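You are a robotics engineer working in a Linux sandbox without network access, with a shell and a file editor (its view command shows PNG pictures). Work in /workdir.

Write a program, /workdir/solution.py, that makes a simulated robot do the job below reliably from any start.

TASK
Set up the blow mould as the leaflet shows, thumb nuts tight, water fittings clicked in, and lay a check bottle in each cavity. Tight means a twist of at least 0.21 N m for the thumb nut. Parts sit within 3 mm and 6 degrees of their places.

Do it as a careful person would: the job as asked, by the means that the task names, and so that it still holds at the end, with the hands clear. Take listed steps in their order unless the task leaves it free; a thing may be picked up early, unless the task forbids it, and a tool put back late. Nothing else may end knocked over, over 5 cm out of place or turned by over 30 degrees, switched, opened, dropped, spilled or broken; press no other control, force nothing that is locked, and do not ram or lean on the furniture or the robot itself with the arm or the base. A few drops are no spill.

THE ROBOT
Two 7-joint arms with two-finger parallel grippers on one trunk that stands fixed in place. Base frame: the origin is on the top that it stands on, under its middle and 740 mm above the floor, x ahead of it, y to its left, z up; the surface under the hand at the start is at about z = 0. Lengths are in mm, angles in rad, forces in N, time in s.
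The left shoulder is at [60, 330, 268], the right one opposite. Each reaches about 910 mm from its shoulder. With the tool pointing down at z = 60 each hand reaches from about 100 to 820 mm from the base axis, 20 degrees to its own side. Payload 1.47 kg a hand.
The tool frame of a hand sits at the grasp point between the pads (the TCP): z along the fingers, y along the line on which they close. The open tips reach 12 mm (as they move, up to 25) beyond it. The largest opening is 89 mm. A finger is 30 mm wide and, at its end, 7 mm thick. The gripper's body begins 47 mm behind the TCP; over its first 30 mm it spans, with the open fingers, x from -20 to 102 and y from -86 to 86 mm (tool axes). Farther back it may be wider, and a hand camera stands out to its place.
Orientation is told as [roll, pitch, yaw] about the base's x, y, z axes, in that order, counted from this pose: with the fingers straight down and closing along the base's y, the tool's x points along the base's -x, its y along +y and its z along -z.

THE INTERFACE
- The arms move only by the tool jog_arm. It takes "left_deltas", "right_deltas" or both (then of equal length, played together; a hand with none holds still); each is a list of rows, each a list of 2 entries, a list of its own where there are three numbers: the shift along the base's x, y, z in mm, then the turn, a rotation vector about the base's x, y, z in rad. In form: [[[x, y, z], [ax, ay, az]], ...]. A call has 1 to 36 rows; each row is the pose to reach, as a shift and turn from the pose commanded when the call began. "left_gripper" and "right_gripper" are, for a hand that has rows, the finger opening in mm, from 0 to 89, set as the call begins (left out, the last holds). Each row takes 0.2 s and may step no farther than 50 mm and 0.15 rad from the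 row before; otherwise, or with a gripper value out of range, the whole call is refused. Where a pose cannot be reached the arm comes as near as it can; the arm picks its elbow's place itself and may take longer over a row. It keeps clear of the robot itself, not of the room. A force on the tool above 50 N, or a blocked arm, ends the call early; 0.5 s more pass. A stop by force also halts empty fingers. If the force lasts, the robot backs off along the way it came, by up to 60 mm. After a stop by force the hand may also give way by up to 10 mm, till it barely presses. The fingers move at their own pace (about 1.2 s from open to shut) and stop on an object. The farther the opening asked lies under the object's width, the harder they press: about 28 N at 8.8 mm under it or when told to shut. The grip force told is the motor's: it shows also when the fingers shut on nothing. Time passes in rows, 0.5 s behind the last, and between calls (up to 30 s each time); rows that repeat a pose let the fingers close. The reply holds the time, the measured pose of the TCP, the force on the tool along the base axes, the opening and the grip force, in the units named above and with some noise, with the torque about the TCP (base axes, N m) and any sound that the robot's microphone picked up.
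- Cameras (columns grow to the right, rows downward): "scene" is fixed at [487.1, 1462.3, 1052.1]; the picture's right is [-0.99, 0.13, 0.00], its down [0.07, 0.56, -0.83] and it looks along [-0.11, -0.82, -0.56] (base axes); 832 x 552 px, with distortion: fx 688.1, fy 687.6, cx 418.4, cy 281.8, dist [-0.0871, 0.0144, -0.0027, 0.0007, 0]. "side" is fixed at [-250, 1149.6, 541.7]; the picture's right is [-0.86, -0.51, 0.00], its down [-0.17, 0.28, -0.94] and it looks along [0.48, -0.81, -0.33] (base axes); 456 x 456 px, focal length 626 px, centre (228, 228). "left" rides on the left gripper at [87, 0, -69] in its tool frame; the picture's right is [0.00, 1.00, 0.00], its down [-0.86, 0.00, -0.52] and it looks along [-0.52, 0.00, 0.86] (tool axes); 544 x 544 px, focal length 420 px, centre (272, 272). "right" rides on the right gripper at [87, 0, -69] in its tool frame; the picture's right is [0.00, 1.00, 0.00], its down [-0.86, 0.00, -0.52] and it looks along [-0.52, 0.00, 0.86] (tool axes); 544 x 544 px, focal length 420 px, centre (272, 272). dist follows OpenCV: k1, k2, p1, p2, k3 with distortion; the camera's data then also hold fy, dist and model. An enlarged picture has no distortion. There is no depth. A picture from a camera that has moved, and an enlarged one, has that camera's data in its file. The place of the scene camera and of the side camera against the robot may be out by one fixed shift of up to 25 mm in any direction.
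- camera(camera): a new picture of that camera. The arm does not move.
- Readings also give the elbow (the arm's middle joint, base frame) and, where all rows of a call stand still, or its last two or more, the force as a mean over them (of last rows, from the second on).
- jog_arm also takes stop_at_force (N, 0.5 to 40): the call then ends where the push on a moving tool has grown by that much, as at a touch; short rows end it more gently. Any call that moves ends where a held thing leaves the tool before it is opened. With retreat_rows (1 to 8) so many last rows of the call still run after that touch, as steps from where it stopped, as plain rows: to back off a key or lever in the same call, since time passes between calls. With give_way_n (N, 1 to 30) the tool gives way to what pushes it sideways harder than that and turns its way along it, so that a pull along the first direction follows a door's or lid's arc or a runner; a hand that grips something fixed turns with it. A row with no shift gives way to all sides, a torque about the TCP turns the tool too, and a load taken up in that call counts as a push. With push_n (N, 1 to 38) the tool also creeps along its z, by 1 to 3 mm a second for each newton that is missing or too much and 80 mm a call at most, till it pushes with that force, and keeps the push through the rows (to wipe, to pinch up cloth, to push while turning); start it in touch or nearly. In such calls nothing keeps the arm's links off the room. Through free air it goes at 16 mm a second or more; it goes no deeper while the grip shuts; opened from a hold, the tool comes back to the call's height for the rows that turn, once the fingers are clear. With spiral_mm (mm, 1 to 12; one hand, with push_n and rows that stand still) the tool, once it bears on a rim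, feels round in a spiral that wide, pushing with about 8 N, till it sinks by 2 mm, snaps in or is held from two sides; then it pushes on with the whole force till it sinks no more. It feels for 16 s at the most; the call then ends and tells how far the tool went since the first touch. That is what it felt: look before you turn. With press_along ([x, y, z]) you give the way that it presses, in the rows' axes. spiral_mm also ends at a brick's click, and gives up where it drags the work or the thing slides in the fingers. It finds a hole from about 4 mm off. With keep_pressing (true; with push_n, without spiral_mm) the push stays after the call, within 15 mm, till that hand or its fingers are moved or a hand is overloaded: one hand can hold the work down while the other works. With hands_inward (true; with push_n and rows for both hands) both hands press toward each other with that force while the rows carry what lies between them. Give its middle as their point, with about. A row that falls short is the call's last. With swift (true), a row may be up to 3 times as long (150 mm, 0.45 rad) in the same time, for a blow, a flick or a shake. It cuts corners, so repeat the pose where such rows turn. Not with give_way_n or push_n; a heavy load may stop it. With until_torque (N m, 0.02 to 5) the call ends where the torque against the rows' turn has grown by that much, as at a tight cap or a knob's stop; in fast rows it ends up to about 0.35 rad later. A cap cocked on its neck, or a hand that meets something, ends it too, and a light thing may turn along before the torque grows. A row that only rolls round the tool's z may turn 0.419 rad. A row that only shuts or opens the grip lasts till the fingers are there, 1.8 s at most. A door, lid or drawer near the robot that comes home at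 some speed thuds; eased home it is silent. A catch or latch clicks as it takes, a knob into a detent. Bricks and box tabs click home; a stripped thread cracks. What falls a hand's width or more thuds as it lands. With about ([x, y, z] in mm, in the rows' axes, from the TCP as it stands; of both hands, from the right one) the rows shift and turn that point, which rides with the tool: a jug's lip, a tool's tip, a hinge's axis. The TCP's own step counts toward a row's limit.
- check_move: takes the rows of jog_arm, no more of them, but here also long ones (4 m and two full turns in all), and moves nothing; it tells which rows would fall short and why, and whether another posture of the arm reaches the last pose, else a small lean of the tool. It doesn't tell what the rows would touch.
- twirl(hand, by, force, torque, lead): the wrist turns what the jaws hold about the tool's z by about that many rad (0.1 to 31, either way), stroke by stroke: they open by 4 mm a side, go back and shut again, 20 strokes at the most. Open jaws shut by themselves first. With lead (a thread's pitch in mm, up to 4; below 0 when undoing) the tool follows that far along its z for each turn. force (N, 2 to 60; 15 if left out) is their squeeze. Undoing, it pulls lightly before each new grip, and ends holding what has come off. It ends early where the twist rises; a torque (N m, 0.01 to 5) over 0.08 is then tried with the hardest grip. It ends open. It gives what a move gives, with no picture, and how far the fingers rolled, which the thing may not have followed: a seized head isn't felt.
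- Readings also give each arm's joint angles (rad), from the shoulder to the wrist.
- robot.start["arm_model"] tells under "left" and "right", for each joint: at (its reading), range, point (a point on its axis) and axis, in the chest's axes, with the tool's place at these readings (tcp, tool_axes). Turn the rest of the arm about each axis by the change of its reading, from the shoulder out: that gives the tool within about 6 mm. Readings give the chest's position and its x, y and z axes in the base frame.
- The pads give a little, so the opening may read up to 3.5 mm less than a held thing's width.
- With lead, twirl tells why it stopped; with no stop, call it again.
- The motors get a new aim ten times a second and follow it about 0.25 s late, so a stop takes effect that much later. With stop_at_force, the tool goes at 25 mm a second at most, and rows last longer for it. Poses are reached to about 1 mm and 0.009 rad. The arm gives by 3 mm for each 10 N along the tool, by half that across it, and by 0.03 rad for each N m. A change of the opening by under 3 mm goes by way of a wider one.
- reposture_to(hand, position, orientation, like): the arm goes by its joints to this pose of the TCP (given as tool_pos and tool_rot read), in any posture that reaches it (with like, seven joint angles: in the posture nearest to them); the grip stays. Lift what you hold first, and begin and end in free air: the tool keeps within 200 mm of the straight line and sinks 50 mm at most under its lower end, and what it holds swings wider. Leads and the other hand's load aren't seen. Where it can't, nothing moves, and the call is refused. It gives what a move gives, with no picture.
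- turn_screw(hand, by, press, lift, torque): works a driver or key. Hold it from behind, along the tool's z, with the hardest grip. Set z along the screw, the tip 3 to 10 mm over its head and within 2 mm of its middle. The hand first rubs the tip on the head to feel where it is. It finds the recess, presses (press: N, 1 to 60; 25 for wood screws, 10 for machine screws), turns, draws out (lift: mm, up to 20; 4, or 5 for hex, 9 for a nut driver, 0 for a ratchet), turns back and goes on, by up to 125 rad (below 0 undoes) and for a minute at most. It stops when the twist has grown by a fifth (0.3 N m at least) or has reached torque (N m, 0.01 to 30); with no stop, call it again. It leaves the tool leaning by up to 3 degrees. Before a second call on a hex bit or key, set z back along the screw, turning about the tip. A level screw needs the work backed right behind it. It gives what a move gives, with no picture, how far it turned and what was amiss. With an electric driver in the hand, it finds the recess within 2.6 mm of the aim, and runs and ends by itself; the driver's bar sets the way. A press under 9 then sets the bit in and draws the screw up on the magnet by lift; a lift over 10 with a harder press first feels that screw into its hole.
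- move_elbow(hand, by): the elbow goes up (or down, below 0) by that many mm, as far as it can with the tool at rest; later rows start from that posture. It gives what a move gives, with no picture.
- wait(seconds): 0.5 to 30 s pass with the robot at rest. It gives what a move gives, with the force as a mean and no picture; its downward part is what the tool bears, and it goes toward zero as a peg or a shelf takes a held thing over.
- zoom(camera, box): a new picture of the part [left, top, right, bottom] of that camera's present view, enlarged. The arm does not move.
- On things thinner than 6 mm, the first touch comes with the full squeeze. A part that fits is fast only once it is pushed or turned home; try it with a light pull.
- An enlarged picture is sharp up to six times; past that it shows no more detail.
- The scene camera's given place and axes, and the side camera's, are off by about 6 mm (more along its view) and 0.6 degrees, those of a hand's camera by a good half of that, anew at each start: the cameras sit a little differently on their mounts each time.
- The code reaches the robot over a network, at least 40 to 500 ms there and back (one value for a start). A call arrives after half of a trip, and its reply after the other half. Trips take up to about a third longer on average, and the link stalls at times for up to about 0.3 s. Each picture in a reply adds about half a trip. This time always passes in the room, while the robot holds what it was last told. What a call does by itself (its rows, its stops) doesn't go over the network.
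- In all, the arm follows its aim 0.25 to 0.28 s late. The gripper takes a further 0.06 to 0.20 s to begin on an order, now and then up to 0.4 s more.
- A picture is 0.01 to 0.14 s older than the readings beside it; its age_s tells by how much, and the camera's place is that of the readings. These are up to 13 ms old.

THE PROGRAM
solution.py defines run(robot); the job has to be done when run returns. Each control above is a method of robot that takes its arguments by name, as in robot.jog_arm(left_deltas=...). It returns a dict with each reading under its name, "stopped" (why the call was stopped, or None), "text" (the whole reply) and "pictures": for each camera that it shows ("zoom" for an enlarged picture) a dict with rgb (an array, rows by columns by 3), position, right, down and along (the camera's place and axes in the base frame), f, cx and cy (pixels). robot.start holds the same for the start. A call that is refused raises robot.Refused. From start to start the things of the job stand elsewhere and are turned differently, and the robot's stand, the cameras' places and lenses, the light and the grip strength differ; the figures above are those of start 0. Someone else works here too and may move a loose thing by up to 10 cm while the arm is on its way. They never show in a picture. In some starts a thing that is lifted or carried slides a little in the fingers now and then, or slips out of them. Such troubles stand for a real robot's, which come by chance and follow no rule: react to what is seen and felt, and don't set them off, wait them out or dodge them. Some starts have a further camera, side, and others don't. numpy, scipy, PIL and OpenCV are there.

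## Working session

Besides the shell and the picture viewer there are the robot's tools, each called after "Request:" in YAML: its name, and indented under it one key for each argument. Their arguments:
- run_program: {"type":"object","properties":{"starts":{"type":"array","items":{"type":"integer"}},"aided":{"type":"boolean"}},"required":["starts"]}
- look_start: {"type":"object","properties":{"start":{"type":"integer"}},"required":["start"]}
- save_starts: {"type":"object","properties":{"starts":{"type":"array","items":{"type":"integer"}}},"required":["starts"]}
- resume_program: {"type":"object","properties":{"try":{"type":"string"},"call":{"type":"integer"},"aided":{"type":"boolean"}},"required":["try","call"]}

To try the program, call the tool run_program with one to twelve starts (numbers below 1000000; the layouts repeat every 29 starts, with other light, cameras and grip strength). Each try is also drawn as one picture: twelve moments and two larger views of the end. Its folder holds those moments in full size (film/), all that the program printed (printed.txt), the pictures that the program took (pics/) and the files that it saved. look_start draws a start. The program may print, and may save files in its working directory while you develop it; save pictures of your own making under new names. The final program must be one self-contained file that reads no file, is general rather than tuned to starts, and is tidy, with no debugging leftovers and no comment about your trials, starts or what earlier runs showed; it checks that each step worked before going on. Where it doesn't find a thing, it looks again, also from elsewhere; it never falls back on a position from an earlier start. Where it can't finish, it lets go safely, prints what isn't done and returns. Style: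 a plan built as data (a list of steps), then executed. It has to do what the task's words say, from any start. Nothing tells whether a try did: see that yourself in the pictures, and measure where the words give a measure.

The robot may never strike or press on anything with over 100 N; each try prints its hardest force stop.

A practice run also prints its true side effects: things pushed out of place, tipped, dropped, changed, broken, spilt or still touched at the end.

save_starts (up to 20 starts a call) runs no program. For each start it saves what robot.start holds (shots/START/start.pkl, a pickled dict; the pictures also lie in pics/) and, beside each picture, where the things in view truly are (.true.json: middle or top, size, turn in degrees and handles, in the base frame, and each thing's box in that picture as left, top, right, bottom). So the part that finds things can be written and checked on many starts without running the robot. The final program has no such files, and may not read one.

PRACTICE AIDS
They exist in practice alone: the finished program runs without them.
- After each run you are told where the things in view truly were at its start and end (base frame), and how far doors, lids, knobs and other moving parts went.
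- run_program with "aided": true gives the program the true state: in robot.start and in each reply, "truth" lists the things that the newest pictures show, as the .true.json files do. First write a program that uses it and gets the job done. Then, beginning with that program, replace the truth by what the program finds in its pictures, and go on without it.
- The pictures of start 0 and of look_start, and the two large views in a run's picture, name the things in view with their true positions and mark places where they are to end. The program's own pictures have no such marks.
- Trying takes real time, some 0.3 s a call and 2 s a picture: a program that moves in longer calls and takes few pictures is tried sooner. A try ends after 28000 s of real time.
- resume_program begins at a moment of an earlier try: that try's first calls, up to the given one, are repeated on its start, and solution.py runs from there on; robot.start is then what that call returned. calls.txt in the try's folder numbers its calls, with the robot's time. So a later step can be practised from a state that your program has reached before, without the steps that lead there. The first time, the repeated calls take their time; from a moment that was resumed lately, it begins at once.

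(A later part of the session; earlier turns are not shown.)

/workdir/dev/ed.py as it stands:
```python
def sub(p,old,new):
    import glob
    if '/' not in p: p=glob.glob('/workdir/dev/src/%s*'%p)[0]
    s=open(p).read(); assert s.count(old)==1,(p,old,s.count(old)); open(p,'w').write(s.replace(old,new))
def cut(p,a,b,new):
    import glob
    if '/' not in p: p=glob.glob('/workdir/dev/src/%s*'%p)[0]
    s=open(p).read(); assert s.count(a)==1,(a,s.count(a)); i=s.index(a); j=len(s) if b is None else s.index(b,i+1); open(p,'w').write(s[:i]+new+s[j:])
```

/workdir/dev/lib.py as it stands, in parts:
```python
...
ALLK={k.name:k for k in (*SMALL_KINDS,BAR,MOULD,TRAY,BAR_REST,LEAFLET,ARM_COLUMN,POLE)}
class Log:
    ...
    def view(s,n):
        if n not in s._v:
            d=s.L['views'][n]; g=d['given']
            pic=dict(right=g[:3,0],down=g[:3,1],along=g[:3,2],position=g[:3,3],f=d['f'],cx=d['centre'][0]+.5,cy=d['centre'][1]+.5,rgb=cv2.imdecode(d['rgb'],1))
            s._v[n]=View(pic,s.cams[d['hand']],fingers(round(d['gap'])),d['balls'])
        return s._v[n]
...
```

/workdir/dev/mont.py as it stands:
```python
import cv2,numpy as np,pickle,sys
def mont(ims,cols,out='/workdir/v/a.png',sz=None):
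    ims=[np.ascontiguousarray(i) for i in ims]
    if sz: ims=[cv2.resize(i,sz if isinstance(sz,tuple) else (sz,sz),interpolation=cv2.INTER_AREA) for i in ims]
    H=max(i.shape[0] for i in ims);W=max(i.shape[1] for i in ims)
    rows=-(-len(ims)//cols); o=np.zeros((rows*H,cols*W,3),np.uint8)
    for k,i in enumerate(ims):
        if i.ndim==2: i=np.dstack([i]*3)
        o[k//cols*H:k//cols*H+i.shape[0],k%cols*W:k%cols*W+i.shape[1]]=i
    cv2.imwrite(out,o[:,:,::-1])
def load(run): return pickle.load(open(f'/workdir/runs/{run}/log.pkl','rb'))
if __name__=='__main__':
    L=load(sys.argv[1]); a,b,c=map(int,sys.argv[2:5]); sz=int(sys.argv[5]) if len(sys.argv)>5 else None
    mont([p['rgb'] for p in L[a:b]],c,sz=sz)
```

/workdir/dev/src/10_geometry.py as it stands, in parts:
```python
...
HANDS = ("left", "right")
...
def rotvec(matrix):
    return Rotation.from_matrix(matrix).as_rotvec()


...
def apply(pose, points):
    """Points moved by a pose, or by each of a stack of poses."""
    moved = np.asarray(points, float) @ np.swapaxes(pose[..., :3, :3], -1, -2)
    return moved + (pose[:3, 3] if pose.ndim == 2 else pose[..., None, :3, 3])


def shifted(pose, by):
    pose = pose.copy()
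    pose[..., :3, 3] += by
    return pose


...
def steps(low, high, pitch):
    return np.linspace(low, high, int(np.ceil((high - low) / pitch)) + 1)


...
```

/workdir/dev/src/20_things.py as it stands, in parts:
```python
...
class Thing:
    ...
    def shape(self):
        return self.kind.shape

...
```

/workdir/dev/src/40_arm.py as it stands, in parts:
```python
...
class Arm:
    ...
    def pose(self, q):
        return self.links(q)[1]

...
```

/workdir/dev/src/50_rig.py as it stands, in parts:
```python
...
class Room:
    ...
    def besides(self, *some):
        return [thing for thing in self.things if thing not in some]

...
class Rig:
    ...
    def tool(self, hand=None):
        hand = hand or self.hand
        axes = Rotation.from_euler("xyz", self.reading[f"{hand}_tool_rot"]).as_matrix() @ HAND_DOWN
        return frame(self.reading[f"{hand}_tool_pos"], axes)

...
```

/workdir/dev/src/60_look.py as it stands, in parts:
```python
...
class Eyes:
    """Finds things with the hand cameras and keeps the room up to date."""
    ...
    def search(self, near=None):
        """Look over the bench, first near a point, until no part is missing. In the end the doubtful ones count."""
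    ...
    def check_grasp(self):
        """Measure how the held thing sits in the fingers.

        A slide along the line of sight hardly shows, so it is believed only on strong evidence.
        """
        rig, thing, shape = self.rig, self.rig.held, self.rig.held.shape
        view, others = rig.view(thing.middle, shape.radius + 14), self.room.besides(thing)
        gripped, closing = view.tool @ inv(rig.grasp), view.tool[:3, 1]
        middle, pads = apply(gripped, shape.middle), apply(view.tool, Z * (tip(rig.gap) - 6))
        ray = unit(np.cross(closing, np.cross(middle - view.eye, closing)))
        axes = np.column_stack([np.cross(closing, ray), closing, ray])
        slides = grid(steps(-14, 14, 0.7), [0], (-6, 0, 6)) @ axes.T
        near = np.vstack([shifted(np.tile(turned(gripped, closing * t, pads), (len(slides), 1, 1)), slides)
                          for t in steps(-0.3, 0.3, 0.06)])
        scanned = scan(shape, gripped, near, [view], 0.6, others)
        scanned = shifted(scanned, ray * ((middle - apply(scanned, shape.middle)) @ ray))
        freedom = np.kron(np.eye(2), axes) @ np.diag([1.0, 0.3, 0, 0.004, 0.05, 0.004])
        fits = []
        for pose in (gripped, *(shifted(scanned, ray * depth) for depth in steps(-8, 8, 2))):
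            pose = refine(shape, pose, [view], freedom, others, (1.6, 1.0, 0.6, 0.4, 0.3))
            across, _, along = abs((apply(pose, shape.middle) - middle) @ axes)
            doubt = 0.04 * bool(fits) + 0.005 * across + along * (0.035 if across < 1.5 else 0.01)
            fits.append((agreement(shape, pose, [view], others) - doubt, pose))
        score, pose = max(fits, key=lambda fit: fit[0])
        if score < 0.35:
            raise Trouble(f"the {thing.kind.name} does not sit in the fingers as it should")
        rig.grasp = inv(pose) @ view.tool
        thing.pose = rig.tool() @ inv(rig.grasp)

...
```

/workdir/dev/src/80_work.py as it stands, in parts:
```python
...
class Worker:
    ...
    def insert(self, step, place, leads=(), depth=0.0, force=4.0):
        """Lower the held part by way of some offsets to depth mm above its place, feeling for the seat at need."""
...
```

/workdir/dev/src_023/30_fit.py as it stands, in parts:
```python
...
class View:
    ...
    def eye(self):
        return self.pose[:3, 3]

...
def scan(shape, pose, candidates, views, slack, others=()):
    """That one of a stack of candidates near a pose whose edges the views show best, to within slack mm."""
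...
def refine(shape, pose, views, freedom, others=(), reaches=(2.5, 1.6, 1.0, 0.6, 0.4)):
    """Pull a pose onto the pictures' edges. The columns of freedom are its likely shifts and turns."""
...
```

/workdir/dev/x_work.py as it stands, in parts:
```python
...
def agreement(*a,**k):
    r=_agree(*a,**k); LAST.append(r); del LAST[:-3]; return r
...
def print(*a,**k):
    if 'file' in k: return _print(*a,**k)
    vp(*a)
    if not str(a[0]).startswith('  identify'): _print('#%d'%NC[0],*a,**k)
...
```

```bash
cd /workdir; awk '/STEP neck insert on the blue/,/STEP neck insert on the red/' runs/025_start2/verbose.txt | cut -c1-210; cat dev/t_v.py; cat dev/src/30_fit.py
```

```text
== STEP neck insert on the blue side call 180 real 392
 move neck insert [111. 146.  19.] right c1.7(0.9 0.2 0.3) tilt 0->0 open 14 tip [-8.  0. 21.] end [350. -83.  25.] 1s
   #181 repos l    -> [610.4 338.3 429.6] F [0.5 0.3 0.2] gap 88.5 
   #182 repos l    -> [117.7 830.9 409.5] F [-0.1  0.3 -0.4] gap 88.5 
   #183 repos r    -> [ 574.4 -315.7  336.2] F [0.4 0.4 1.2] gap 88.7 
   #184 repos r    -> [114.5 139.  117.2] F [ 0.5 -0.6 -0.7] gap 88.7 
   #185 jog_a r [0. 0. 0.] 1 {'right_gripper': 69.9} -> [116.6 140.2 117.6] F [ 0.1  0.1 -0.1] gap 69.4 right_mean force: [-0.16, 0.1, -0.07]
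  sight v64 neck insert shift [0.25 0.04 0.  ] turn 0.001 merit 0.84
   #188 jog_a r [  0.2   0.  -59. ] 12 {'stop_at_force': 4.0} -> [116.6 139.7  58.7] F [ 0.2 -0.2 -0.6] gap 69.4 
   #189 jog_a r [ -0.  -0. -16.] 7 {'stop_at_force': 4.0} -> [116.5 139.8  42.6] F [-0.3  0.6  0.4] gap 69.4 
   #190 jog_a r [0. 0. 0.] 1 {'right_gripper': 0.0} -> [116.7 139.9  42.6] F [0.4 0.6 0. ] gap 55.8 right_mean force: [0.11, 0.13, 0.09]
   #191 jog_a r [ 0.   0.  75.1] 16 {'stop_at_force': 15} -> [116.7 139.5 117.3] F [-0.4  0.1 -5.2] gap 55.8 
   #192 repos r    -> [341.8 -83.7 117.5] F [ 0.6  0.  -4.4] gap 55.8 
  grasp v65 neck insert slide [-2.59 -0.33  0.19] turn [-1. 50.  0.] agree 0.55 true slide [-0.95  0.46 -0.27] tilt 0
  mould v66 vs own [-0.25 -0.04  0.  ] vs mean [0.29 0.01 0.  ] yaw -0.3 agree 0.84
   #195 jog_a r [ -7.8   0.4 -32.4] 9 {'stop_at_force': 4.0} -> [333.8 -83.   85.3] F [ 0.  -0.7 -5.5] gap 55.8 
   #196 jog_a r [ 0.3  0.1 -0. ] 1  -> [334.  -82.9  85.6] F [-0.3  0.7 -4.8] gap 55.8 
   #197 jog_a r [  0.    0.  -16.9] 12 {'stop_at_force': 4.0} -> [334.6 -82.4  76.1] F [ 0.1  3.3 -5.3] gap 55.8 stopped in row 9 (right hand): touch
   #198 jog_a r [0. 0. 0.] 2 {'push_n': 9, 'spiral_mm': 3.5, 'press_along': [0, 0, -1]} -> [330.6 -81.5  65.6] F [ 1.8 -3.4 -1.8] gap 55.8 right_mean force: [-0.07, -0.64, 2.73] | the right tool went since the 
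   #199 jog_a r [ 5.5 -0.   0. ] 6 {'stop_at_force': 7} -> [332.8 -81.5  65.7] F [-0.2 -3.1 -3.5] gap 55.8 stopped in row 6 (right hand): touch
   #200 jog_a r [ 0.  0. -3.] 3 {'stop_at_force': 5} -> [332.4 -81.5  65.6] F [-2.  -3.7 -1.5] gap 55.8 stopped in row 2 (right hand): touch
   #201 jog_a r [0. 0. 0.] 1 {'right_gripper': 65.9} -> [332.1 -81.6  65.7] F [ 0.2 -0.4  0.5] gap 66.1 right_mean force: [-0.14, 0.06, -0.71]
   #202 jog_a r [ 0.   0.4 29.8] 6 {'stop_at_force': 15} -> [333.7 -78.   95.9] F [-0.3  0.1 -0.1] gap 66.1 
   #204 repos r    -> [359.6 -47.  179.9] F [-0.1 -0.1 -0.5] gap 66.1 
   #205 jog_a r [0. 0. 0.] 1 {'right_gripper': 89.0} -> [359.6 -46.9 180.1] F [-0.8  0.5  0. ] gap 88.9 right_mean force: [-0.09, 0.02, 0.02]
  measure v68 neck insert off [ 0.39 -0.11 -1.1 ] turn 0.071 merit 0.41 true off [-9.54  1.13 -0.6 ] tilt 0
neck insert on the blue side: the neck insert is not found in its place.
   #207 repos r    -> [371.1  -6.5 247.9] F [-0.1  0.3 -0.2] gap 88.9 
   #209 repos r    -> [ 406.2 -139.   246.9] F [-0.4  0.3  0.8] gap 88.9 
  identify#20 ['neck'] [351. -83.  43.] -> neck insert [341.9 -82.9  43.2] tilt 0 merit 0.81 11.8s
 move neck insert [342. -83.  43.] right c1.1(0.9 0.1 0.1) tilt 0->0 open 14 tip [-8.  0. 21.] end [350. -83.  25.] 0s
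   #211 repos r    -> [333.9 -82.8 117.2] F [-1.7 -0.2  0.2] gap 88.9 
   #212 jog_a r [0. 0. 0.] 1 {'right_gripper': 69.9} -> [334.  -82.8 117.3] F [-0.6  0.5 -0.3] gap 70.0 right_mean force: [0.02, 0.1, -0.01]
  sight v71 neck insert shift [-0.21  0.42  0.  ] turn 0.000 merit 0.81
   #215 jog_a r [ -0.2   0.4 -34.8] 7 {'stop_at_force': 4.0} -> [333.6 -82.1  83. ] F [-0.1 -0.5  0.5] gap 70.0 
   #216 jog_a r [  0.   0. -16.] 7 {'stop_at_force': 4.0} -> [333.5 -82.3  67.1] F [ 0.4 -1.3  0.1] gap 70.0 
   #217 jog_a r [0. 0. 0.] 1 {'right_gripper': 0.0} -> [333.4 -81.9  67.1] F [ 0.7 -0.5  1. ] gap 56.1 right_mean force: [-0.08, 0.22, 0.03]
   #218 jog_a r [ 0.  -0.  50.9] 11 {'stop_at_force': 15} -> [333.8 -82.4 117.7] F [ 0.1  0.9 -4.7] gap 56.1 
   #219 repos r    -> [342.1 -83.5 117.2] F [ 0.2  0.3 -4.4] gap 56.1 
  grasp v72 neck insert slide [-0.95 -0.23 -0.8 ] turn [-1.  3.  1.] agree 0.58 true slide [-1.45 -2.2   0.12] tilt 0
  mould v73 vs own [-0.23  0.42  0.  ] vs mean [0.3  0.48 0.  ] yaw 0.2 agree 0.82
   #222 jog_a r [ -3.    0.2 -32.5] 9 {'stop_at_force': 4.0} -> [338.4 -82.7  84.8] F [ 0.4  0.5 -4.4] gap 56.1 
   #223 jog_a r [ 0.4 -0.2  0.2] 1  -> [339.2 -83.1  85.6] F [-0.1 -0.9 -4.8] gap 56.1 
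   #224 jog_a r [  0.   0. -17.] 12 {'stop_at_force': 4.0} -> [339.6 -82.7  82.3] F [ 1.5  0.5 -4.8] gap 56.1 stopped in row 5 (right hand): touch
   #225 jog_a r [0. 0. 0.] 2 {'push_n': 9, 'spiral_mm': 3.5, 'press_along': [0, 0, -1]} -> [334.8 -82.   66.6] F [-2.4  1.3  5.3] gap 56.1 right_mean force: [-0.2, 0.35, 2.41] | the right tool went since the fi
   #226 jog_a r [ 5.5 -0.   0. ] 6 {'stop_at_force': 7} -> [335.2 -82.   66.6] F [ 1.4  0.7 -1.8] gap 56.1 stopped in row 4 (right hand): touch
   #227 jog_a r [ 0.  0. -3.] 3 {'stop_at_force': 5} -> [334.8 -82.   66.6] F [ 0.2  1.3 -4.2] gap 56.1 stopped in row 3 (right hand): touch
   #228 jog_a r [0. 0. 0.] 1 {'right_gripper': 65.9} -> [336.2 -82.1  66.7] F [-0.8 -0.7 -0.3] gap 65.9 right_mean force: [-0.45, 0.2, -0.92]
   #229 jog_a r [ 0.   0.3 28.2] 6 {'stop_at_force': 15} -> [335.8 -81.7  95.2] F [0.1 0.1 0.3] gap 65.9 
   #231 repos r    -> [ 340.7 -119.7  180.1] F [0.1 0.  0. ] gap 65.9 
   #232 jog_a r [0. 0. 0.] 1 {'right_gripper': 89.0} -> [ 340.7 -119.7  180.1] F [-0.2  0.6 -1.1] gap 88.8 right_mean force: [-0.02, 0.02, -0.17]
  measure v75 neck insert off [-0.02  0.43 -0.2 ] turn 0.044 merit 0.49 true off [-6.54  1.13 -0.6 ] tilt 0
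== STEP neck insert on the red side call 233 real 550
exec(open('/workdir/dev/lib.py').read())
ims=[]
for a in sys.argv[1:]:
    run,ks=a.split(':'); g=Log(run); recs={r[0]:r for r in g.L.get('sights',[])+g.L.get('grasps',[])}
    for k in ks.split(','):
        raw=k.endswith('r'); k=int(k.rstrip('r')); v=g.view(k)
        if k in recs and not raw:
            _,n,p0,p1,room=recs[k]; room=g.room(room).things
            im=draw(v,ALLK[n].shape,p0,col=(255,0,0),others=room); ims.append(draw(v,ALLK[n].shape,p1,im,others=room))
        else: ims.append(bright(v))
mont(ims,3,sz=544)
# ---------------------------------------------------------------- pictures and edge fitting

def in_sight(points, eyes, things):
    """Which points none of the things hides from the eye, or from each point's own eye."""
    seen = np.ones(len(points), bool)
    for thing in things:
        back = inv(thing.pose)
        seen &= ~thing.shape.hides(apply(back, points), apply(back, eyes))
    return seen


def sample(image, pixels):
    return cv2.remap(image, pixels.astype(np.float32), None, cv2.INTER_CUBIC, borderMode=cv2.BORDER_REPLICATE)


def given_pose(picture):
    """The pose that a picture gives for its camera, with the axes right, down and along."""
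    axes = np.column_stack([picture["right"], picture["down"], picture["along"]])
    return frame(picture["position"], turn(rotvec(axes)))


@dataclass(eq=False)
class Camera:
    """A hand camera: its given pose on the tool, the correction to that, and the bench's tint in its pictures."""
    mount: np.ndarray
    correction: np.ndarray
    tint: np.ndarray = None


class View:
    """A picture with the pose of its camera, and what of the robot screens it."""

    def __init__(self, picture, camera, jaws, balls):
        self.given, self.camera, self.rgb = given_pose(picture), camera, picture["rgb"]
        self.f, self.centre = picture["f"], np.array([picture["cx"], picture["cy"]]) - 0.5
        self.tool = self.given @ inv(camera.mount)
        self.screens, self.balls = [Thing(jaws, self.tool)], balls

    @property
    def pose(self):
        return self.given @ self.camera.correction

    @property
    def eye(self):
        return self.pose[:3, 3]

    def local(self, points):
        return (points - self.eye) @ self.pose[:3, :3]

    def project(self, points):
        p = self.local(points)
        return self.centre + self.f * p[..., :2] / np.maximum(p[..., 2:], 1.0)

    def scale(self, point):
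        """Pixels to a mm at that point."""
        return self.f / max(self.local(point)[2], 1.0)

    def ray(self, pixel):
        xy = (np.asarray(pixel, float) - self.centre) / self.f
        return unit(np.concatenate([xy, np.ones_like(xy[..., :1])], -1) @ self.pose[:3, :3].T)

    def on_level(self, pixel, height):
        ray = self.ray(pixel)
        return self.eye + ray * (height - self.eye[2]) / np.minimum(ray[..., 2:], -1e-3)

    def holds(self, pixels, border=3):
        return ((pixels > border) & (pixels < np.array(self.rgb.shape[1::-1]) - 1 - border)).all(-1)

    def sees(self, points, others=()):
        return self.holds(self.project(points)) & in_sight(points, self.eye, (*self.screens, *others))

    def silhouette(self, things, margin=0.0):
        """The pixels that the things cover, grown by a margin in mm."""
        mask = np.zeros(self.rgb.shape[:2], np.uint8)
        for thing in things:
            for solid in thing.shape.solids:
                corners = apply(thing.pose, solid.corners)
                if self.local(corners)[:, 2].max() > 1:
                    hull = cv2.convexHull(self.project(corners).clip(-9000, 9000).round().astype(np.int32))
                    cv2.fillConvexPoly(mask, hull, 1)
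                    cv2.polylines(mask, [hull], True, 1, int(min(1 + 2 * margin * self.scale(corners.mean(0)), 60)))
        return mask > 0

    @property
    def chroma(self):
        logs = np.log(cv2.GaussianBlur(self.rgb.astype(np.float32), (0, 0), 0.8) + 6)
        return logs[..., [0, 2]] - logs[..., 1:2]

    @property
    @functools.lru_cache(12)
    def colours(self):
        """A mask for each colour, judged against the bench."""
        redder, bluer = np.moveaxis(self.chroma - self.camera.tint, -1, 0)
        cooler = 0.85 * bluer - 0.53 * redder
        red = (redder > 0.3) & (redder > -1.9 * bluer)
        orange = (cooler < -0.27) & (redder > -0.45 * bluer) & ~red
        masks = dict(red=red, orange=orange, brass=(bluer < -0.22) & (redder < -0.45 * bluer),
                     blue=(cooler > 0.55) & (redder < -0.3), grey=(cooler > 0.09) & (cooler < 0.55) & ~red)
        masks["bench"] = np.hypot(redder, bluer) < 0.09
        masks["clear"] = masks["grey"] | masks["bench"]
        return masks

    @functools.lru_cache(10)
    def blurred(self, sigma):
        return cv2.GaussianBlur(np.sqrt(self.rgb.astype(np.float32) + 8) * 20, (0, 0), sigma)

    def tones(self, sigma):
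        """The picture smoothed by about sigma, on a scale that lifts the contrast of dark faces, and that sigma."""
        sigma = 0.8 * 1.5 ** round(np.log(max(sigma, 0.8) / 0.8) / np.log(1.5))
        return self.blurred(sigma), sigma

    def visible_edges(self, shape, pose, others=()):
        edges = shape.outline(apply(inv(pose), self.eye))
        return edges[self.sees(apply(pose, edges[:, :3]), others)]

    def normals(self, edges, pose):
        points = apply(pose, edges[:, :3])
        pixels = self.project(points)
        way = unit(self.project(points + 0.1 * edges[:, 3:] @ pose[:3, :3].T) - pixels)
        return points, pixels, way[:, ::-1] * (1, -1)

    def find_edges(self, pixels, normals, reach):
        """Offset (pixels) and strength (0 to 1) of the likeliest edge across each model point."""
        image, sigma = self.tones(reach / 7)
        offsets = np.linspace(-reach, reach, 29)
        spots = pixels[:, None] + offsets[:, None] * normals[:, None]
        sideways = (normals[:, ::-1] * (1, -1))[:, None] * 1.5 * sigma
        profile = sum(sample(image, spots + k * sideways) for k in (-1, 0, 1)) / 3
        pitch = offsets[1] - offsets[0]
        slope = norm(profile[:, 2:] - profile[:, :-2], axis=2) / (2 * pitch) * np.hypot(sigma, 1)
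        before, here, after = slope[:, :-2], slope[:, 1:-1], slope[:, 2:]
        peaks = (here > before) & (here >= after)
        merit = peaks * here / (here + 8) * np.exp(-(offsets[2:-2] / reach) ** 2 * 1.5)
        best = np.arange(len(pixels)), merit.argmax(1)
        a, b, c = before[best], here[best], after[best]
        offset = offsets[2:-2][best[1]] + pitch * np.clip(0.5 * (a - c) / (a - 2 * b + c - 1e-6), -1, 1)
        return offset, peaks[best] * b ** 2 / (b ** 2 + 9)

    def pulls(self, edges, pose, reach):
        """Each edge point, its gradient (mm across the edge for each mm of shift), its miss and weight."""
        points, pixels, normals = self.normals(edges, pose)
        p = self.local(points)
        scale = self.f / np.median(p[:, 2])
        reach_px = max(reach * scale, 3.0)
        offset, strength = self.find_edges(pixels, normals, reach_px)
        gradient = np.column_stack([normals, -(normals * p[:, :2]).sum(1) / p[:, 2]]) * self.f / p[:, 2:] / scale
        weight = strength / (1 + (offset / (0.25 * reach_px)) ** 2)
        return points, gradient @ self.pose[:3, :3].T, offset / scale, weight


ON_LEVEL = np.diag([9, 9, 0, 0, 0, 0.2])
ANYHOW = np.diag([9, 9, 9, 0.4, 0.4, 0.4])


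def scan(shape, pose, candidates, views, slack, others=()):
    """That one of a stack of candidates near a pose whose edges the views show best, to within slack mm."""
    scores = np.zeros(len(candidates))
    for view in views:
        edges = view.visible_edges(shape, pose, others)
        edges = edges[::1 + len(edges) // 400]
        if len(edges):
            image, sigma = view.tones(slack * view.scale(apply(pose, shape.middle)))
            pixels, across = view.project(apply(candidates, edges[:, :3])), sigma * view.normals(edges, pose)[2]
            step = norm(sample(image, pixels + across) - sample(image, pixels - across), axis=-1)
            scores += (step / (step + 8)).sum(1)
    return candidates[scores.argmax()]


def refine(shape, pose, views, freedom, others=(), reaches=(2.5, 1.6, 1.0, 0.6, 0.4)):
    """Pull a pose onto the pictures' edges. The columns of freedom are its likely shifts and turns."""
    moved = np.zeros(6)
    for reach in reaches:
        seen = [(view, view.visible_edges(shape, pose, others)) for view in views]
        for _ in range(3):
            about = apply(pose, shape.middle)
            lhs, rhs = np.eye(6), -moved
            for view, edges in seen:
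                if len(edges) > 5:
                    points, gradient, miss, weight = view.pulls(edges, pose, reach)
                    rows = np.hstack([gradient, np.cross(points - about, gradient)]) @ freedom
                    weight = weight / max(reach, 0.6) ** 2
                    lhs, rhs = lhs + rows.T @ (rows * weight[:, None]), rhs + rows.T @ (miss * weight)
            step = np.linalg.solve(lhs, rhs)
            moved += step
            step = freedom @ step
            pose = shifted(turned(pose, step[3:], about), step[:3])
    return pose


def agreement(shape, pose, views, others=(), within=0.35):
    """The share of the model's visible edges that the pictures show."""
    votes = [np.zeros(8)]
    for view in views:
        edges = view.visible_edges(shape, pose, others)
        if len(edges):
            _, pixels, normals = view.normals(edges, pose)
            slack = max(within * view.scale(apply(pose, shape.middle)), 0.9)
            offset, strength = view.find_edges(pixels, normals, 3.5 * slack)
            votes.append(strength * np.exp(-0.5 * (offset / slack) ** 2))
    return float(np.concatenate(votes).mean())


def adjust_camera(shape, pose, views):
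    """Fit a camera's mount to its pictures of a level shape. Gives the shape's pose, if enough of them agree."""
    camera, sightings = views[0].camera, []
    for view in views:
        shifts = grid(*[steps(-16, 16, 2)] * 2, [0]) @ view.pose[:3, :3].T
        own = scan(shape, pose, shifted(np.tile(pose, (len(shifts), 1, 1)), shifts), [view], 2)
        own = refine(shape, own, [view], ANYHOW, (), (5, 5, 3, 3, 2, 1.2, 0.8, 0.8))
        marks = view.visible_edges(shape, own)[::10, :3]
        if len(marks) > 15 and agreement(shape, own, [view]) > 0.65:
            sightings.append((view, marks, view.project(apply(own, marks))))

    def misses(p):
        camera.correction = frame(p[:3], turn(p[3:6] / 300))
        trial = pose @ frame((p[6], p[7], 0), turn(Z * p[8] / 300))
        return np.concatenate([0.05 * p] + [(view.project(apply(trial, marks)) - pixels).ravel()
                                            for view, marks, pixels in sightings])

    best = least_squares(misses, np.zeros(9), loss="soft_l1", f_scale=0.4).x
    if len(sightings) < 3 or np.median(abs(misses(best))) > 0.6:
        return None
    return pose @ frame((best[6], best[7], 0), turn(Z * best[8] / 300))
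```

```bash
cd /workdir; python3 dev/t_v.py 025_start2:65,72,75,82,108,120 && echo done
```

```text
done
```

View /workdir/v/a.png

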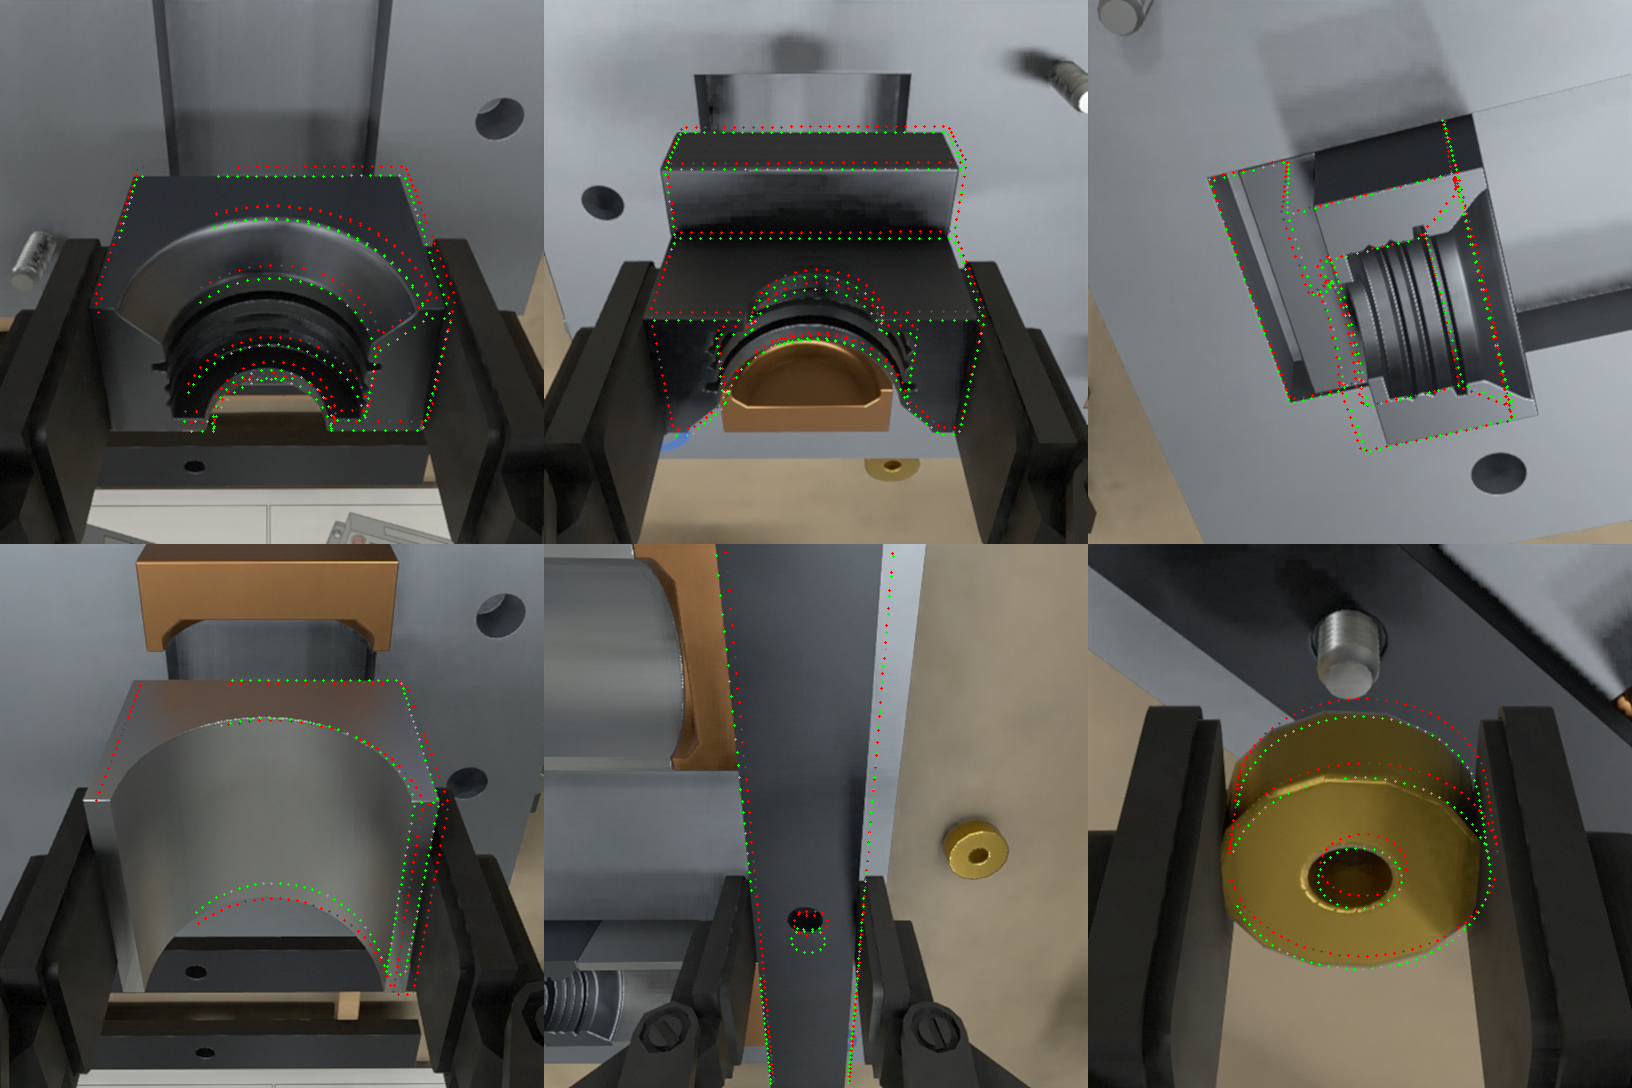

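```bash
cd /workdir; python3 - <<'E'
import sys; sys.path.insert(0,'/workdir/dev')
from ed import *
sub('60','''        gripped, closing = view.tool @ inv(rig.grasp), view.tool[:3, 1]
''','''        gripped, closing = view.tool @ inv(rig.grasp), view.tool[:3, 1]
        gripped = shifted(gripped, closing * ((find_jaws(view) - gripped)[:3, 3] @ closing))
''')
sub('30','''

def adjust_camera(''','''

def find_jaws(view):
    """The pose of the jaws in a picture. They may stand a little to one side of the tool's reading."""
    jaws, closing = view.screens.pop(), view.tool[:3, 1]
    near = np.array([shifted(view.tool, closing * y) for y in steps(-3, 3, 0.25)])
    sideways = np.outer([*closing, 0, 0, 0], np.eye(6)[0])
    jaws.pose = refine(jaws.shape, scan(jaws.shape, view.tool, near, [view], 0.5), [view], sideways, (), (1.0, 0.6))
    view.screens.append(jaws)
    return jaws.pose


def adjust_camera(''')
E
cat > dev/t_grasp.py <<'E'
exec(open('/workdir/dev/lib.py').read())
import re,types
for run in sys.argv[1:]:
    g=Log(run); V=open(glob.glob('/workdir/runs/%s*'%run)[0]+'/verbose.txt').read(); print(run)
    for n,name,p0,p1,room in g.L['grasps']:
        v=g.view(n); th=Thing(ALLK[name],p0); R=g.room(room); R.things.append(th); d=g.L['views'][n]
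        rig=types.SimpleNamespace(held=th,room=R,grasp=inv(p0)@v.tool,gap=d['gap'],view=lambda *a:v,tool=lambda:v.tool)
        e=Eyes(rig); t=time.time()
        try: e.check_grasp()
        except Trouble as x: print(n,x); continue
        s=(th.middle-apply(p0,th.shape.middle))@v.tool[:3,:3]; tr=re.search(r'grasp v%d .*?(agree.*)'%n,V)[1]
        print(n,d['hand'][0],'%-12s'%name[:12],'jaws %.1f'%(inv(v.tool)@v.screens[0].pose)[1,3],'slide',s.round(1),'turn %.0f'%(1000*rotvec(th.pose[:3,:3]@p0[:3,:3].T)@v.tool[:3,1]),'agree %.2f'%agreement(th.shape,th.pose,[v],R.besides(th)),'| was',tr[:60])
E
python3 dev/t_grasp.py 025_start2 025_start0 025_start5
```

```text
025_start2
47 r base insert  jaws -1.5 slide [-0.5 -1.4 -0.5] turn 2 agree 0.78 | was agree 0.69 true slide [-0.31 -1.52 -0.14] tilt 0
60 l base insert  jaws -1.6 slide [-1.8 -1.7  1.1] turn 16 agree 0.83 | was agree 0.54 true slide [-0.1  -2.55 -0.07] tilt 0
65 r neck insert  jaws -1.5 slide [-2.7 -1.5  0.1] turn -4 agree 0.71 | was agree 0.55 true slide [-0.95  0.46 -0.27] tilt 0
72 r neck insert  jaws -1.4 slide [-0.9 -1.3 -0.7] turn -4 agree 0.73 | was agree 0.58 true slide [-1.45 -2.2   0.12] tilt 0
77 l neck insert  jaws -1.8 slide [ 0.2 -1.7  0.2] turn -5 agree 0.76 | was agree 0.49 true slide [ 0.92 -2.25  0.42] tilt 0
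82 l body insert  jaws -1.8 slide [ 0.4 -1.7  0.4] turn -6 agree 0.79 | was agree 0.61 true slide [ 1.27 -0.13  0.1 ] tilt 0
84 l body insert  jaws -1.7 slide [ 3.  -1.6 -5.4] turn -62 agree 0.80 | was agree 0.58 true slide [ 3.2  -0.06 -5.31] tilt 4
86 l body insert  jaws -2.4 slide [ 4.3 -2.  -7. ] turn -41 agree 0.77 | was agree 0.57 true slide [ 4.08  0.02 -5.65] tilt 4
91 l body insert  jaws -1.8 slide [-0.4 -1.7 -0.3] turn -2 agree 0.83 | was agree 0.60 true slide [-0.08 -0.24 -0.44] tilt 0
93 l body insert  jaws -1.8 slide [ 2.1 -1.2 -3.6] turn -47 agree 0.80 | was agree 0.62 true slide [ 1.57  0.1  -2.73] tilt 4
98 l body insert  jaws -2.3 slide [-0.2 -1.7 -0.2] turn 0 agree 0.86 | was agree 0.37 true slide [ 0.26 -2.13  0.33] tilt 0
103 l clamp bar    jaws -1.6 slide [-0.2 -1.6 -0.2] turn -5 agree 0.80 | was agree 0.40 true slide [-1.45 -1.8   0.7 ] tilt 0
108 l clamp bar    jaws -1.7 slide [ 0.6 -1.7  0.6] turn 2 agree 0.90 | was agree 0.49 true slide [ 1.08 -1.67 -0.03] tilt 0
110 l clamp bar    jaws -1.7 slide [ 4.  -1.   4.1] turn -14 agree 0.89 | was agree 0.85 true slide [ 4.08 -1.54  3.15] tilt 1
115 l thumb nut    jaws -1.7 slide [ 0.7 -1.7  0.7] turn -8 agree 0.83 | was agree 0.43 true slide [-432.36  180.82   75.55] tilt 0
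120 r thumb nut    jaws -1.6 slide [-0.9 -1.4 -0.8] turn 14 agree 0.79 | was agree 0.53 true slide [-0.97 -2.07  0.37] tilt 0
122 r thumb nut    jaws -1.1 slide [ 0.1 -0.9  0.1] turn -41 agree 0.71 | was agree 0.58 true slide [ 1.85 -0.03 -1.69] tilt 3
127 r thumb nut    jaws -1.6 slide [-0.2 -1.4 -0.2] turn 4 agree 0.84 | was agree 0.57 true slide [ 0.97 -1.74 -0.34] tilt 1
132 r blue water f jaws -0.7 slide [-0.9 -1.1 -0.9] turn 4 agree 0.78 | was agree 0.54 true slide [ 0.35 -0.93 -0.52] tilt 0
137 l red water fi jaws -2.3 slide [-0.1 -2.1 -0.1] turn 2 agree 0.71 | was agree 0.45 
142 r guide bush   jaws -2.6 slide [ 0.1 -2.2  0.1] turn 13 agree 0.61 | was agree 0.56 true slide [ 2.1  -0.72 -0.21] tilt 0
147 r guide bush   jaws -0.9 slide [-0.9 -1.2 -0.8] turn 13 agree 0.82 | was agree 0.50 true slide [-2.46 -0.73 -0.56] tilt 0
152 r guide pin    jaws -1.8 slide [-0.1 -1.6 -0.1] turn -4 agree 0.73 | was agree 0.58 true slide [ 1.04 -1.04  0.33] tilt 0
157 r guide pin    jaws -0.9 slide [-0.7 -1.2 -0.7] turn -26 agree 0.72 | was agree 0.38 true slide [-2.69 -0.68  0.33] tilt 0
162 r check bottle jaws -2.4 slide [-1.2 -1.9 -1.1] turn 13 agree 0.63 | was agree 0.62 true slide [-1.74 -2.29 -0.52] tilt 90
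165 r check bottle jaws -0.4 slide [-0.4 -0.8 -0.4] turn -15 agree 0.62 | was agree 0.49 true slide [-1.85 -2.28 -0.7 ] tilt 90
025_start0
50 l base insert  jaws 0.5 slide [0.3 0.5 0.4] turn 12 agree 0.83 | was agree 0.81 true slide [ 1.74  1.43 -0.79] tilt 0
55 l base insert  jaws 0.4 slide [0.  0.5 0. ] turn 24 agree 0.85 | was agree 0.83 true slide [0.36 0.05 0.06] tilt 0
60 r neck insert  jaws 0.2 slide [0.5 0.1 0.6] turn -0 agree 0.68 | was agree 0.71 true slide [ 0.97 -0.4   0.06] tilt 0
65 l neck insert  jaws 0.5 slide [0.1 0.5 8.2] turn -15 agree 0.79 | was agree 0.77 true slide [1.7 2.2 7.7] tilt 2
89 r body insert  jaws -0.4 slide [-0.4 -0.1 -0.4] turn -5 agree 0.84 | was agree 0.84 true slide [ 0.96  0.43 -0.22] tilt 0
94 l body insert  jaws 0.5 slide [-0.2  0.6 -0.2] turn -2 agree 0.78 | was agree 0.76 true slide [ 1.28  1.71 -0.63] tilt 0
99 l clamp bar    jaws 0.6 slide [0.2 0.5 0.2] turn 5 agree 0.85 | was agree 0.85 true slide [ 1.78  0.19 -0.24] tilt 0
104 l clamp bar    jaws 0.6 slide [-0.3  0.6 -0.3] turn -7 agree 0.84 | was agree 0.85 true slide [-1.93  1.1  -0.64] tilt 0
109 l thumb nut    jaws 0.2 slide [-0.8  0.5 -0.9] turn -0 agree 0.82 | was agree 0.80 true slide [-0.89  0.54  0.09] tilt 90
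114 l thumb nut    jaws 0.7 slide [-0.2  0.6 -0.3] turn 4 agree 0.87 | was agree 0.85 true slide [-0.58  1.38  0.14] tilt 45
121 l thumb nut    jaws 0.9 slide [0.1 0.8 0.1] turn 18 agree 0.71 | was agree 0.70 true slide [ 1.49  0.4  -0.13] tilt 1
128 l thumb nut    jaws 0.6 slide [-0.4  0.5 -0.4] turn 33 agree 0.71 | was agree 0.70 true slide [ -2.22 137.39  26.88] tilt 0
133 r blue water f jaws -0.3 slide [ 0.2 -0.3  0.1] turn 11 agree 0.77 | was agree 0.76 true slide [ 0.29  1.38 -0.17] tilt 1
138 l red water fi jaws -0.3 slide [0.4 0.2 0.4] turn 6 agree 0.76 | was agree 0.80 
143 l guide bush   jaws -0.2 slide [-0.5 -0.  -0.4] turn 17 agree 0.70 | was agree 0.72 true slide [-1.42  1.47 -0.58] tilt 1
185 r guide bush   jaws -0.2 slide [0.1 0.1 0.1] turn -17 agree 0.74 | was agree 0.76 true slide [-0.03 -0.18  0.95] tilt 1
190 r guide pin    jaws -1.5 slide [ 0.  -1.2  0. ] turn -10 agree 0.59 | was agree 0.68 true slide [ 0.27  0.1  -0.2 ] tilt 0
195 r guide pin    jaws -0.5 slide [ 0.6 -0.1  0.6] turn 14 agree 0.73 | was agree 0.71 true slide [ 2.79 -0.18 -0.37] tilt 0
200 r check bottle jaws 0.1 slide [-0.   0.1 -0. ] turn -1 agree 0.64 | was agree 0.64 true slide [-0.28  0.17 -0.61] tilt 91
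203 r check bottle jaws -0.4 slide [ 0.3 -0.4  0.2] turn -22 agree 0.64 | was agree 0.67 true slide [ 2.63  0.59 -1.03] tilt 90
025_start5
52 r base insert  jaws -0.3 slide [ 0.5 -0.2  0.5] turn 17 agree 0.78 | was agree 0.77 true slide [0.14 0.6  0.19] tilt 0
57 r base insert  jaws -0.2 slide [ 1.7 -0.2  1.9] turn 74 agree 0.76 | was agree 0.75 true slide [ 3.36 -1.16  1.82] tilt 3
62 l neck insert  jaws -0.2 slide [0.5 0.  0.4] turn 10 agree 0.78 | was agree 0.78 true slide [1.98 0.68 0.25] tilt 0
67 l neck insert  jaws -0.4 slide [ 1.1 -0.1  1.1] turn 9 agree 0.73 | was agree 0.76 true slide [ 1.69 -0.02 -0.4 ] tilt 0
72 r body insert  jaws -0.2 slide [ 1.1 -0.3  1.1] turn -2 agree 0.68 | was agree 0.67 true slide [ 2.93 -0.71 -0.13] tilt 0
77 l body insert  jaws 0.4 slide [0.6 0.4 0.6] turn -8 agree 0.68 | was agree 0.68 true slide [ 2.56  0.57 -0.02] tilt 0
82 l clamp bar    jaws 0.2 slide [0.7 0.2 3.5] turn -3 agree 0.83 | was agree 0.82 true slide [ 1.4  -0.86  2.91] tilt 0
87 l clamp bar    jaws 0.1 slide [0.3 0.1 0.3] turn 3 agree 0.89 | was agree 0.89 true slide [ 1.89 -0.59 -0.36] tilt 0
92 l thumb nut    jaws 0.2 slide [0.7 0.2 0.6] turn 25 agree 0.71 | was agree 0.68 true slide [-360.97 -129.14   73.39] tilt 0
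```

```bash
cd /workdir; cat > dev/t_tmp.py <<'E'
exec(open('/workdir/dev/lib.py').read())
for run in ('025_start2','025_start0','025_start5','025_start3'):
    g=Log(run); R={h:[] for h in HANDS}
    for n,d in enumerate(g.L['views'][:16]):
        v=g.view(n)
        if v.f<600: R[d['hand']].append((inv(v.tool)@find_jaws(v))[1,3])
    print(run,{h:(np.round(r,1),round(np.median(r),2)) for h,r in R.items()})
E
python3 dev/t_tmp.py
```

```text
025_start2 {'left': (array([-1.3, -2.2, -1.3, -1.4, -1.1, -1.4, -1.8]), np.float64(-1.4)), 'right': (array([-1.5, -1.6, -1.5, -1. , -1.5, -1.5]), np.float64(-1.47))}
025_start0 {'left': (array([0.1, 0.1, 1. , 0.2, 0.2, 0.2, 1. ]), np.float64(0.17)), 'right': (array([-0.2, -0.9, -0.2, -0.2, -0.1, -0.5]), np.float64(-0.21))}
025_start5 {'left': (array([0.2, 0.1, 0.2, 0.2, 0.3, 0.1, 0.3]), np.float64(0.15)), 'right': (array([-0. , -0.8, -0.6, -0.3,  0.5,  0.1]), np.float64(-0.17))}
025_start3 {'left': (array([-0.3, -0.4, -0.2, -0.3, -0.1, -0. ]), np.float64(-0.29)), 'right': (array([ 0.4,  0.4, -0.5,  0.5,  0.7,  0. ,  0.1]), np.float64(0.35))}
```

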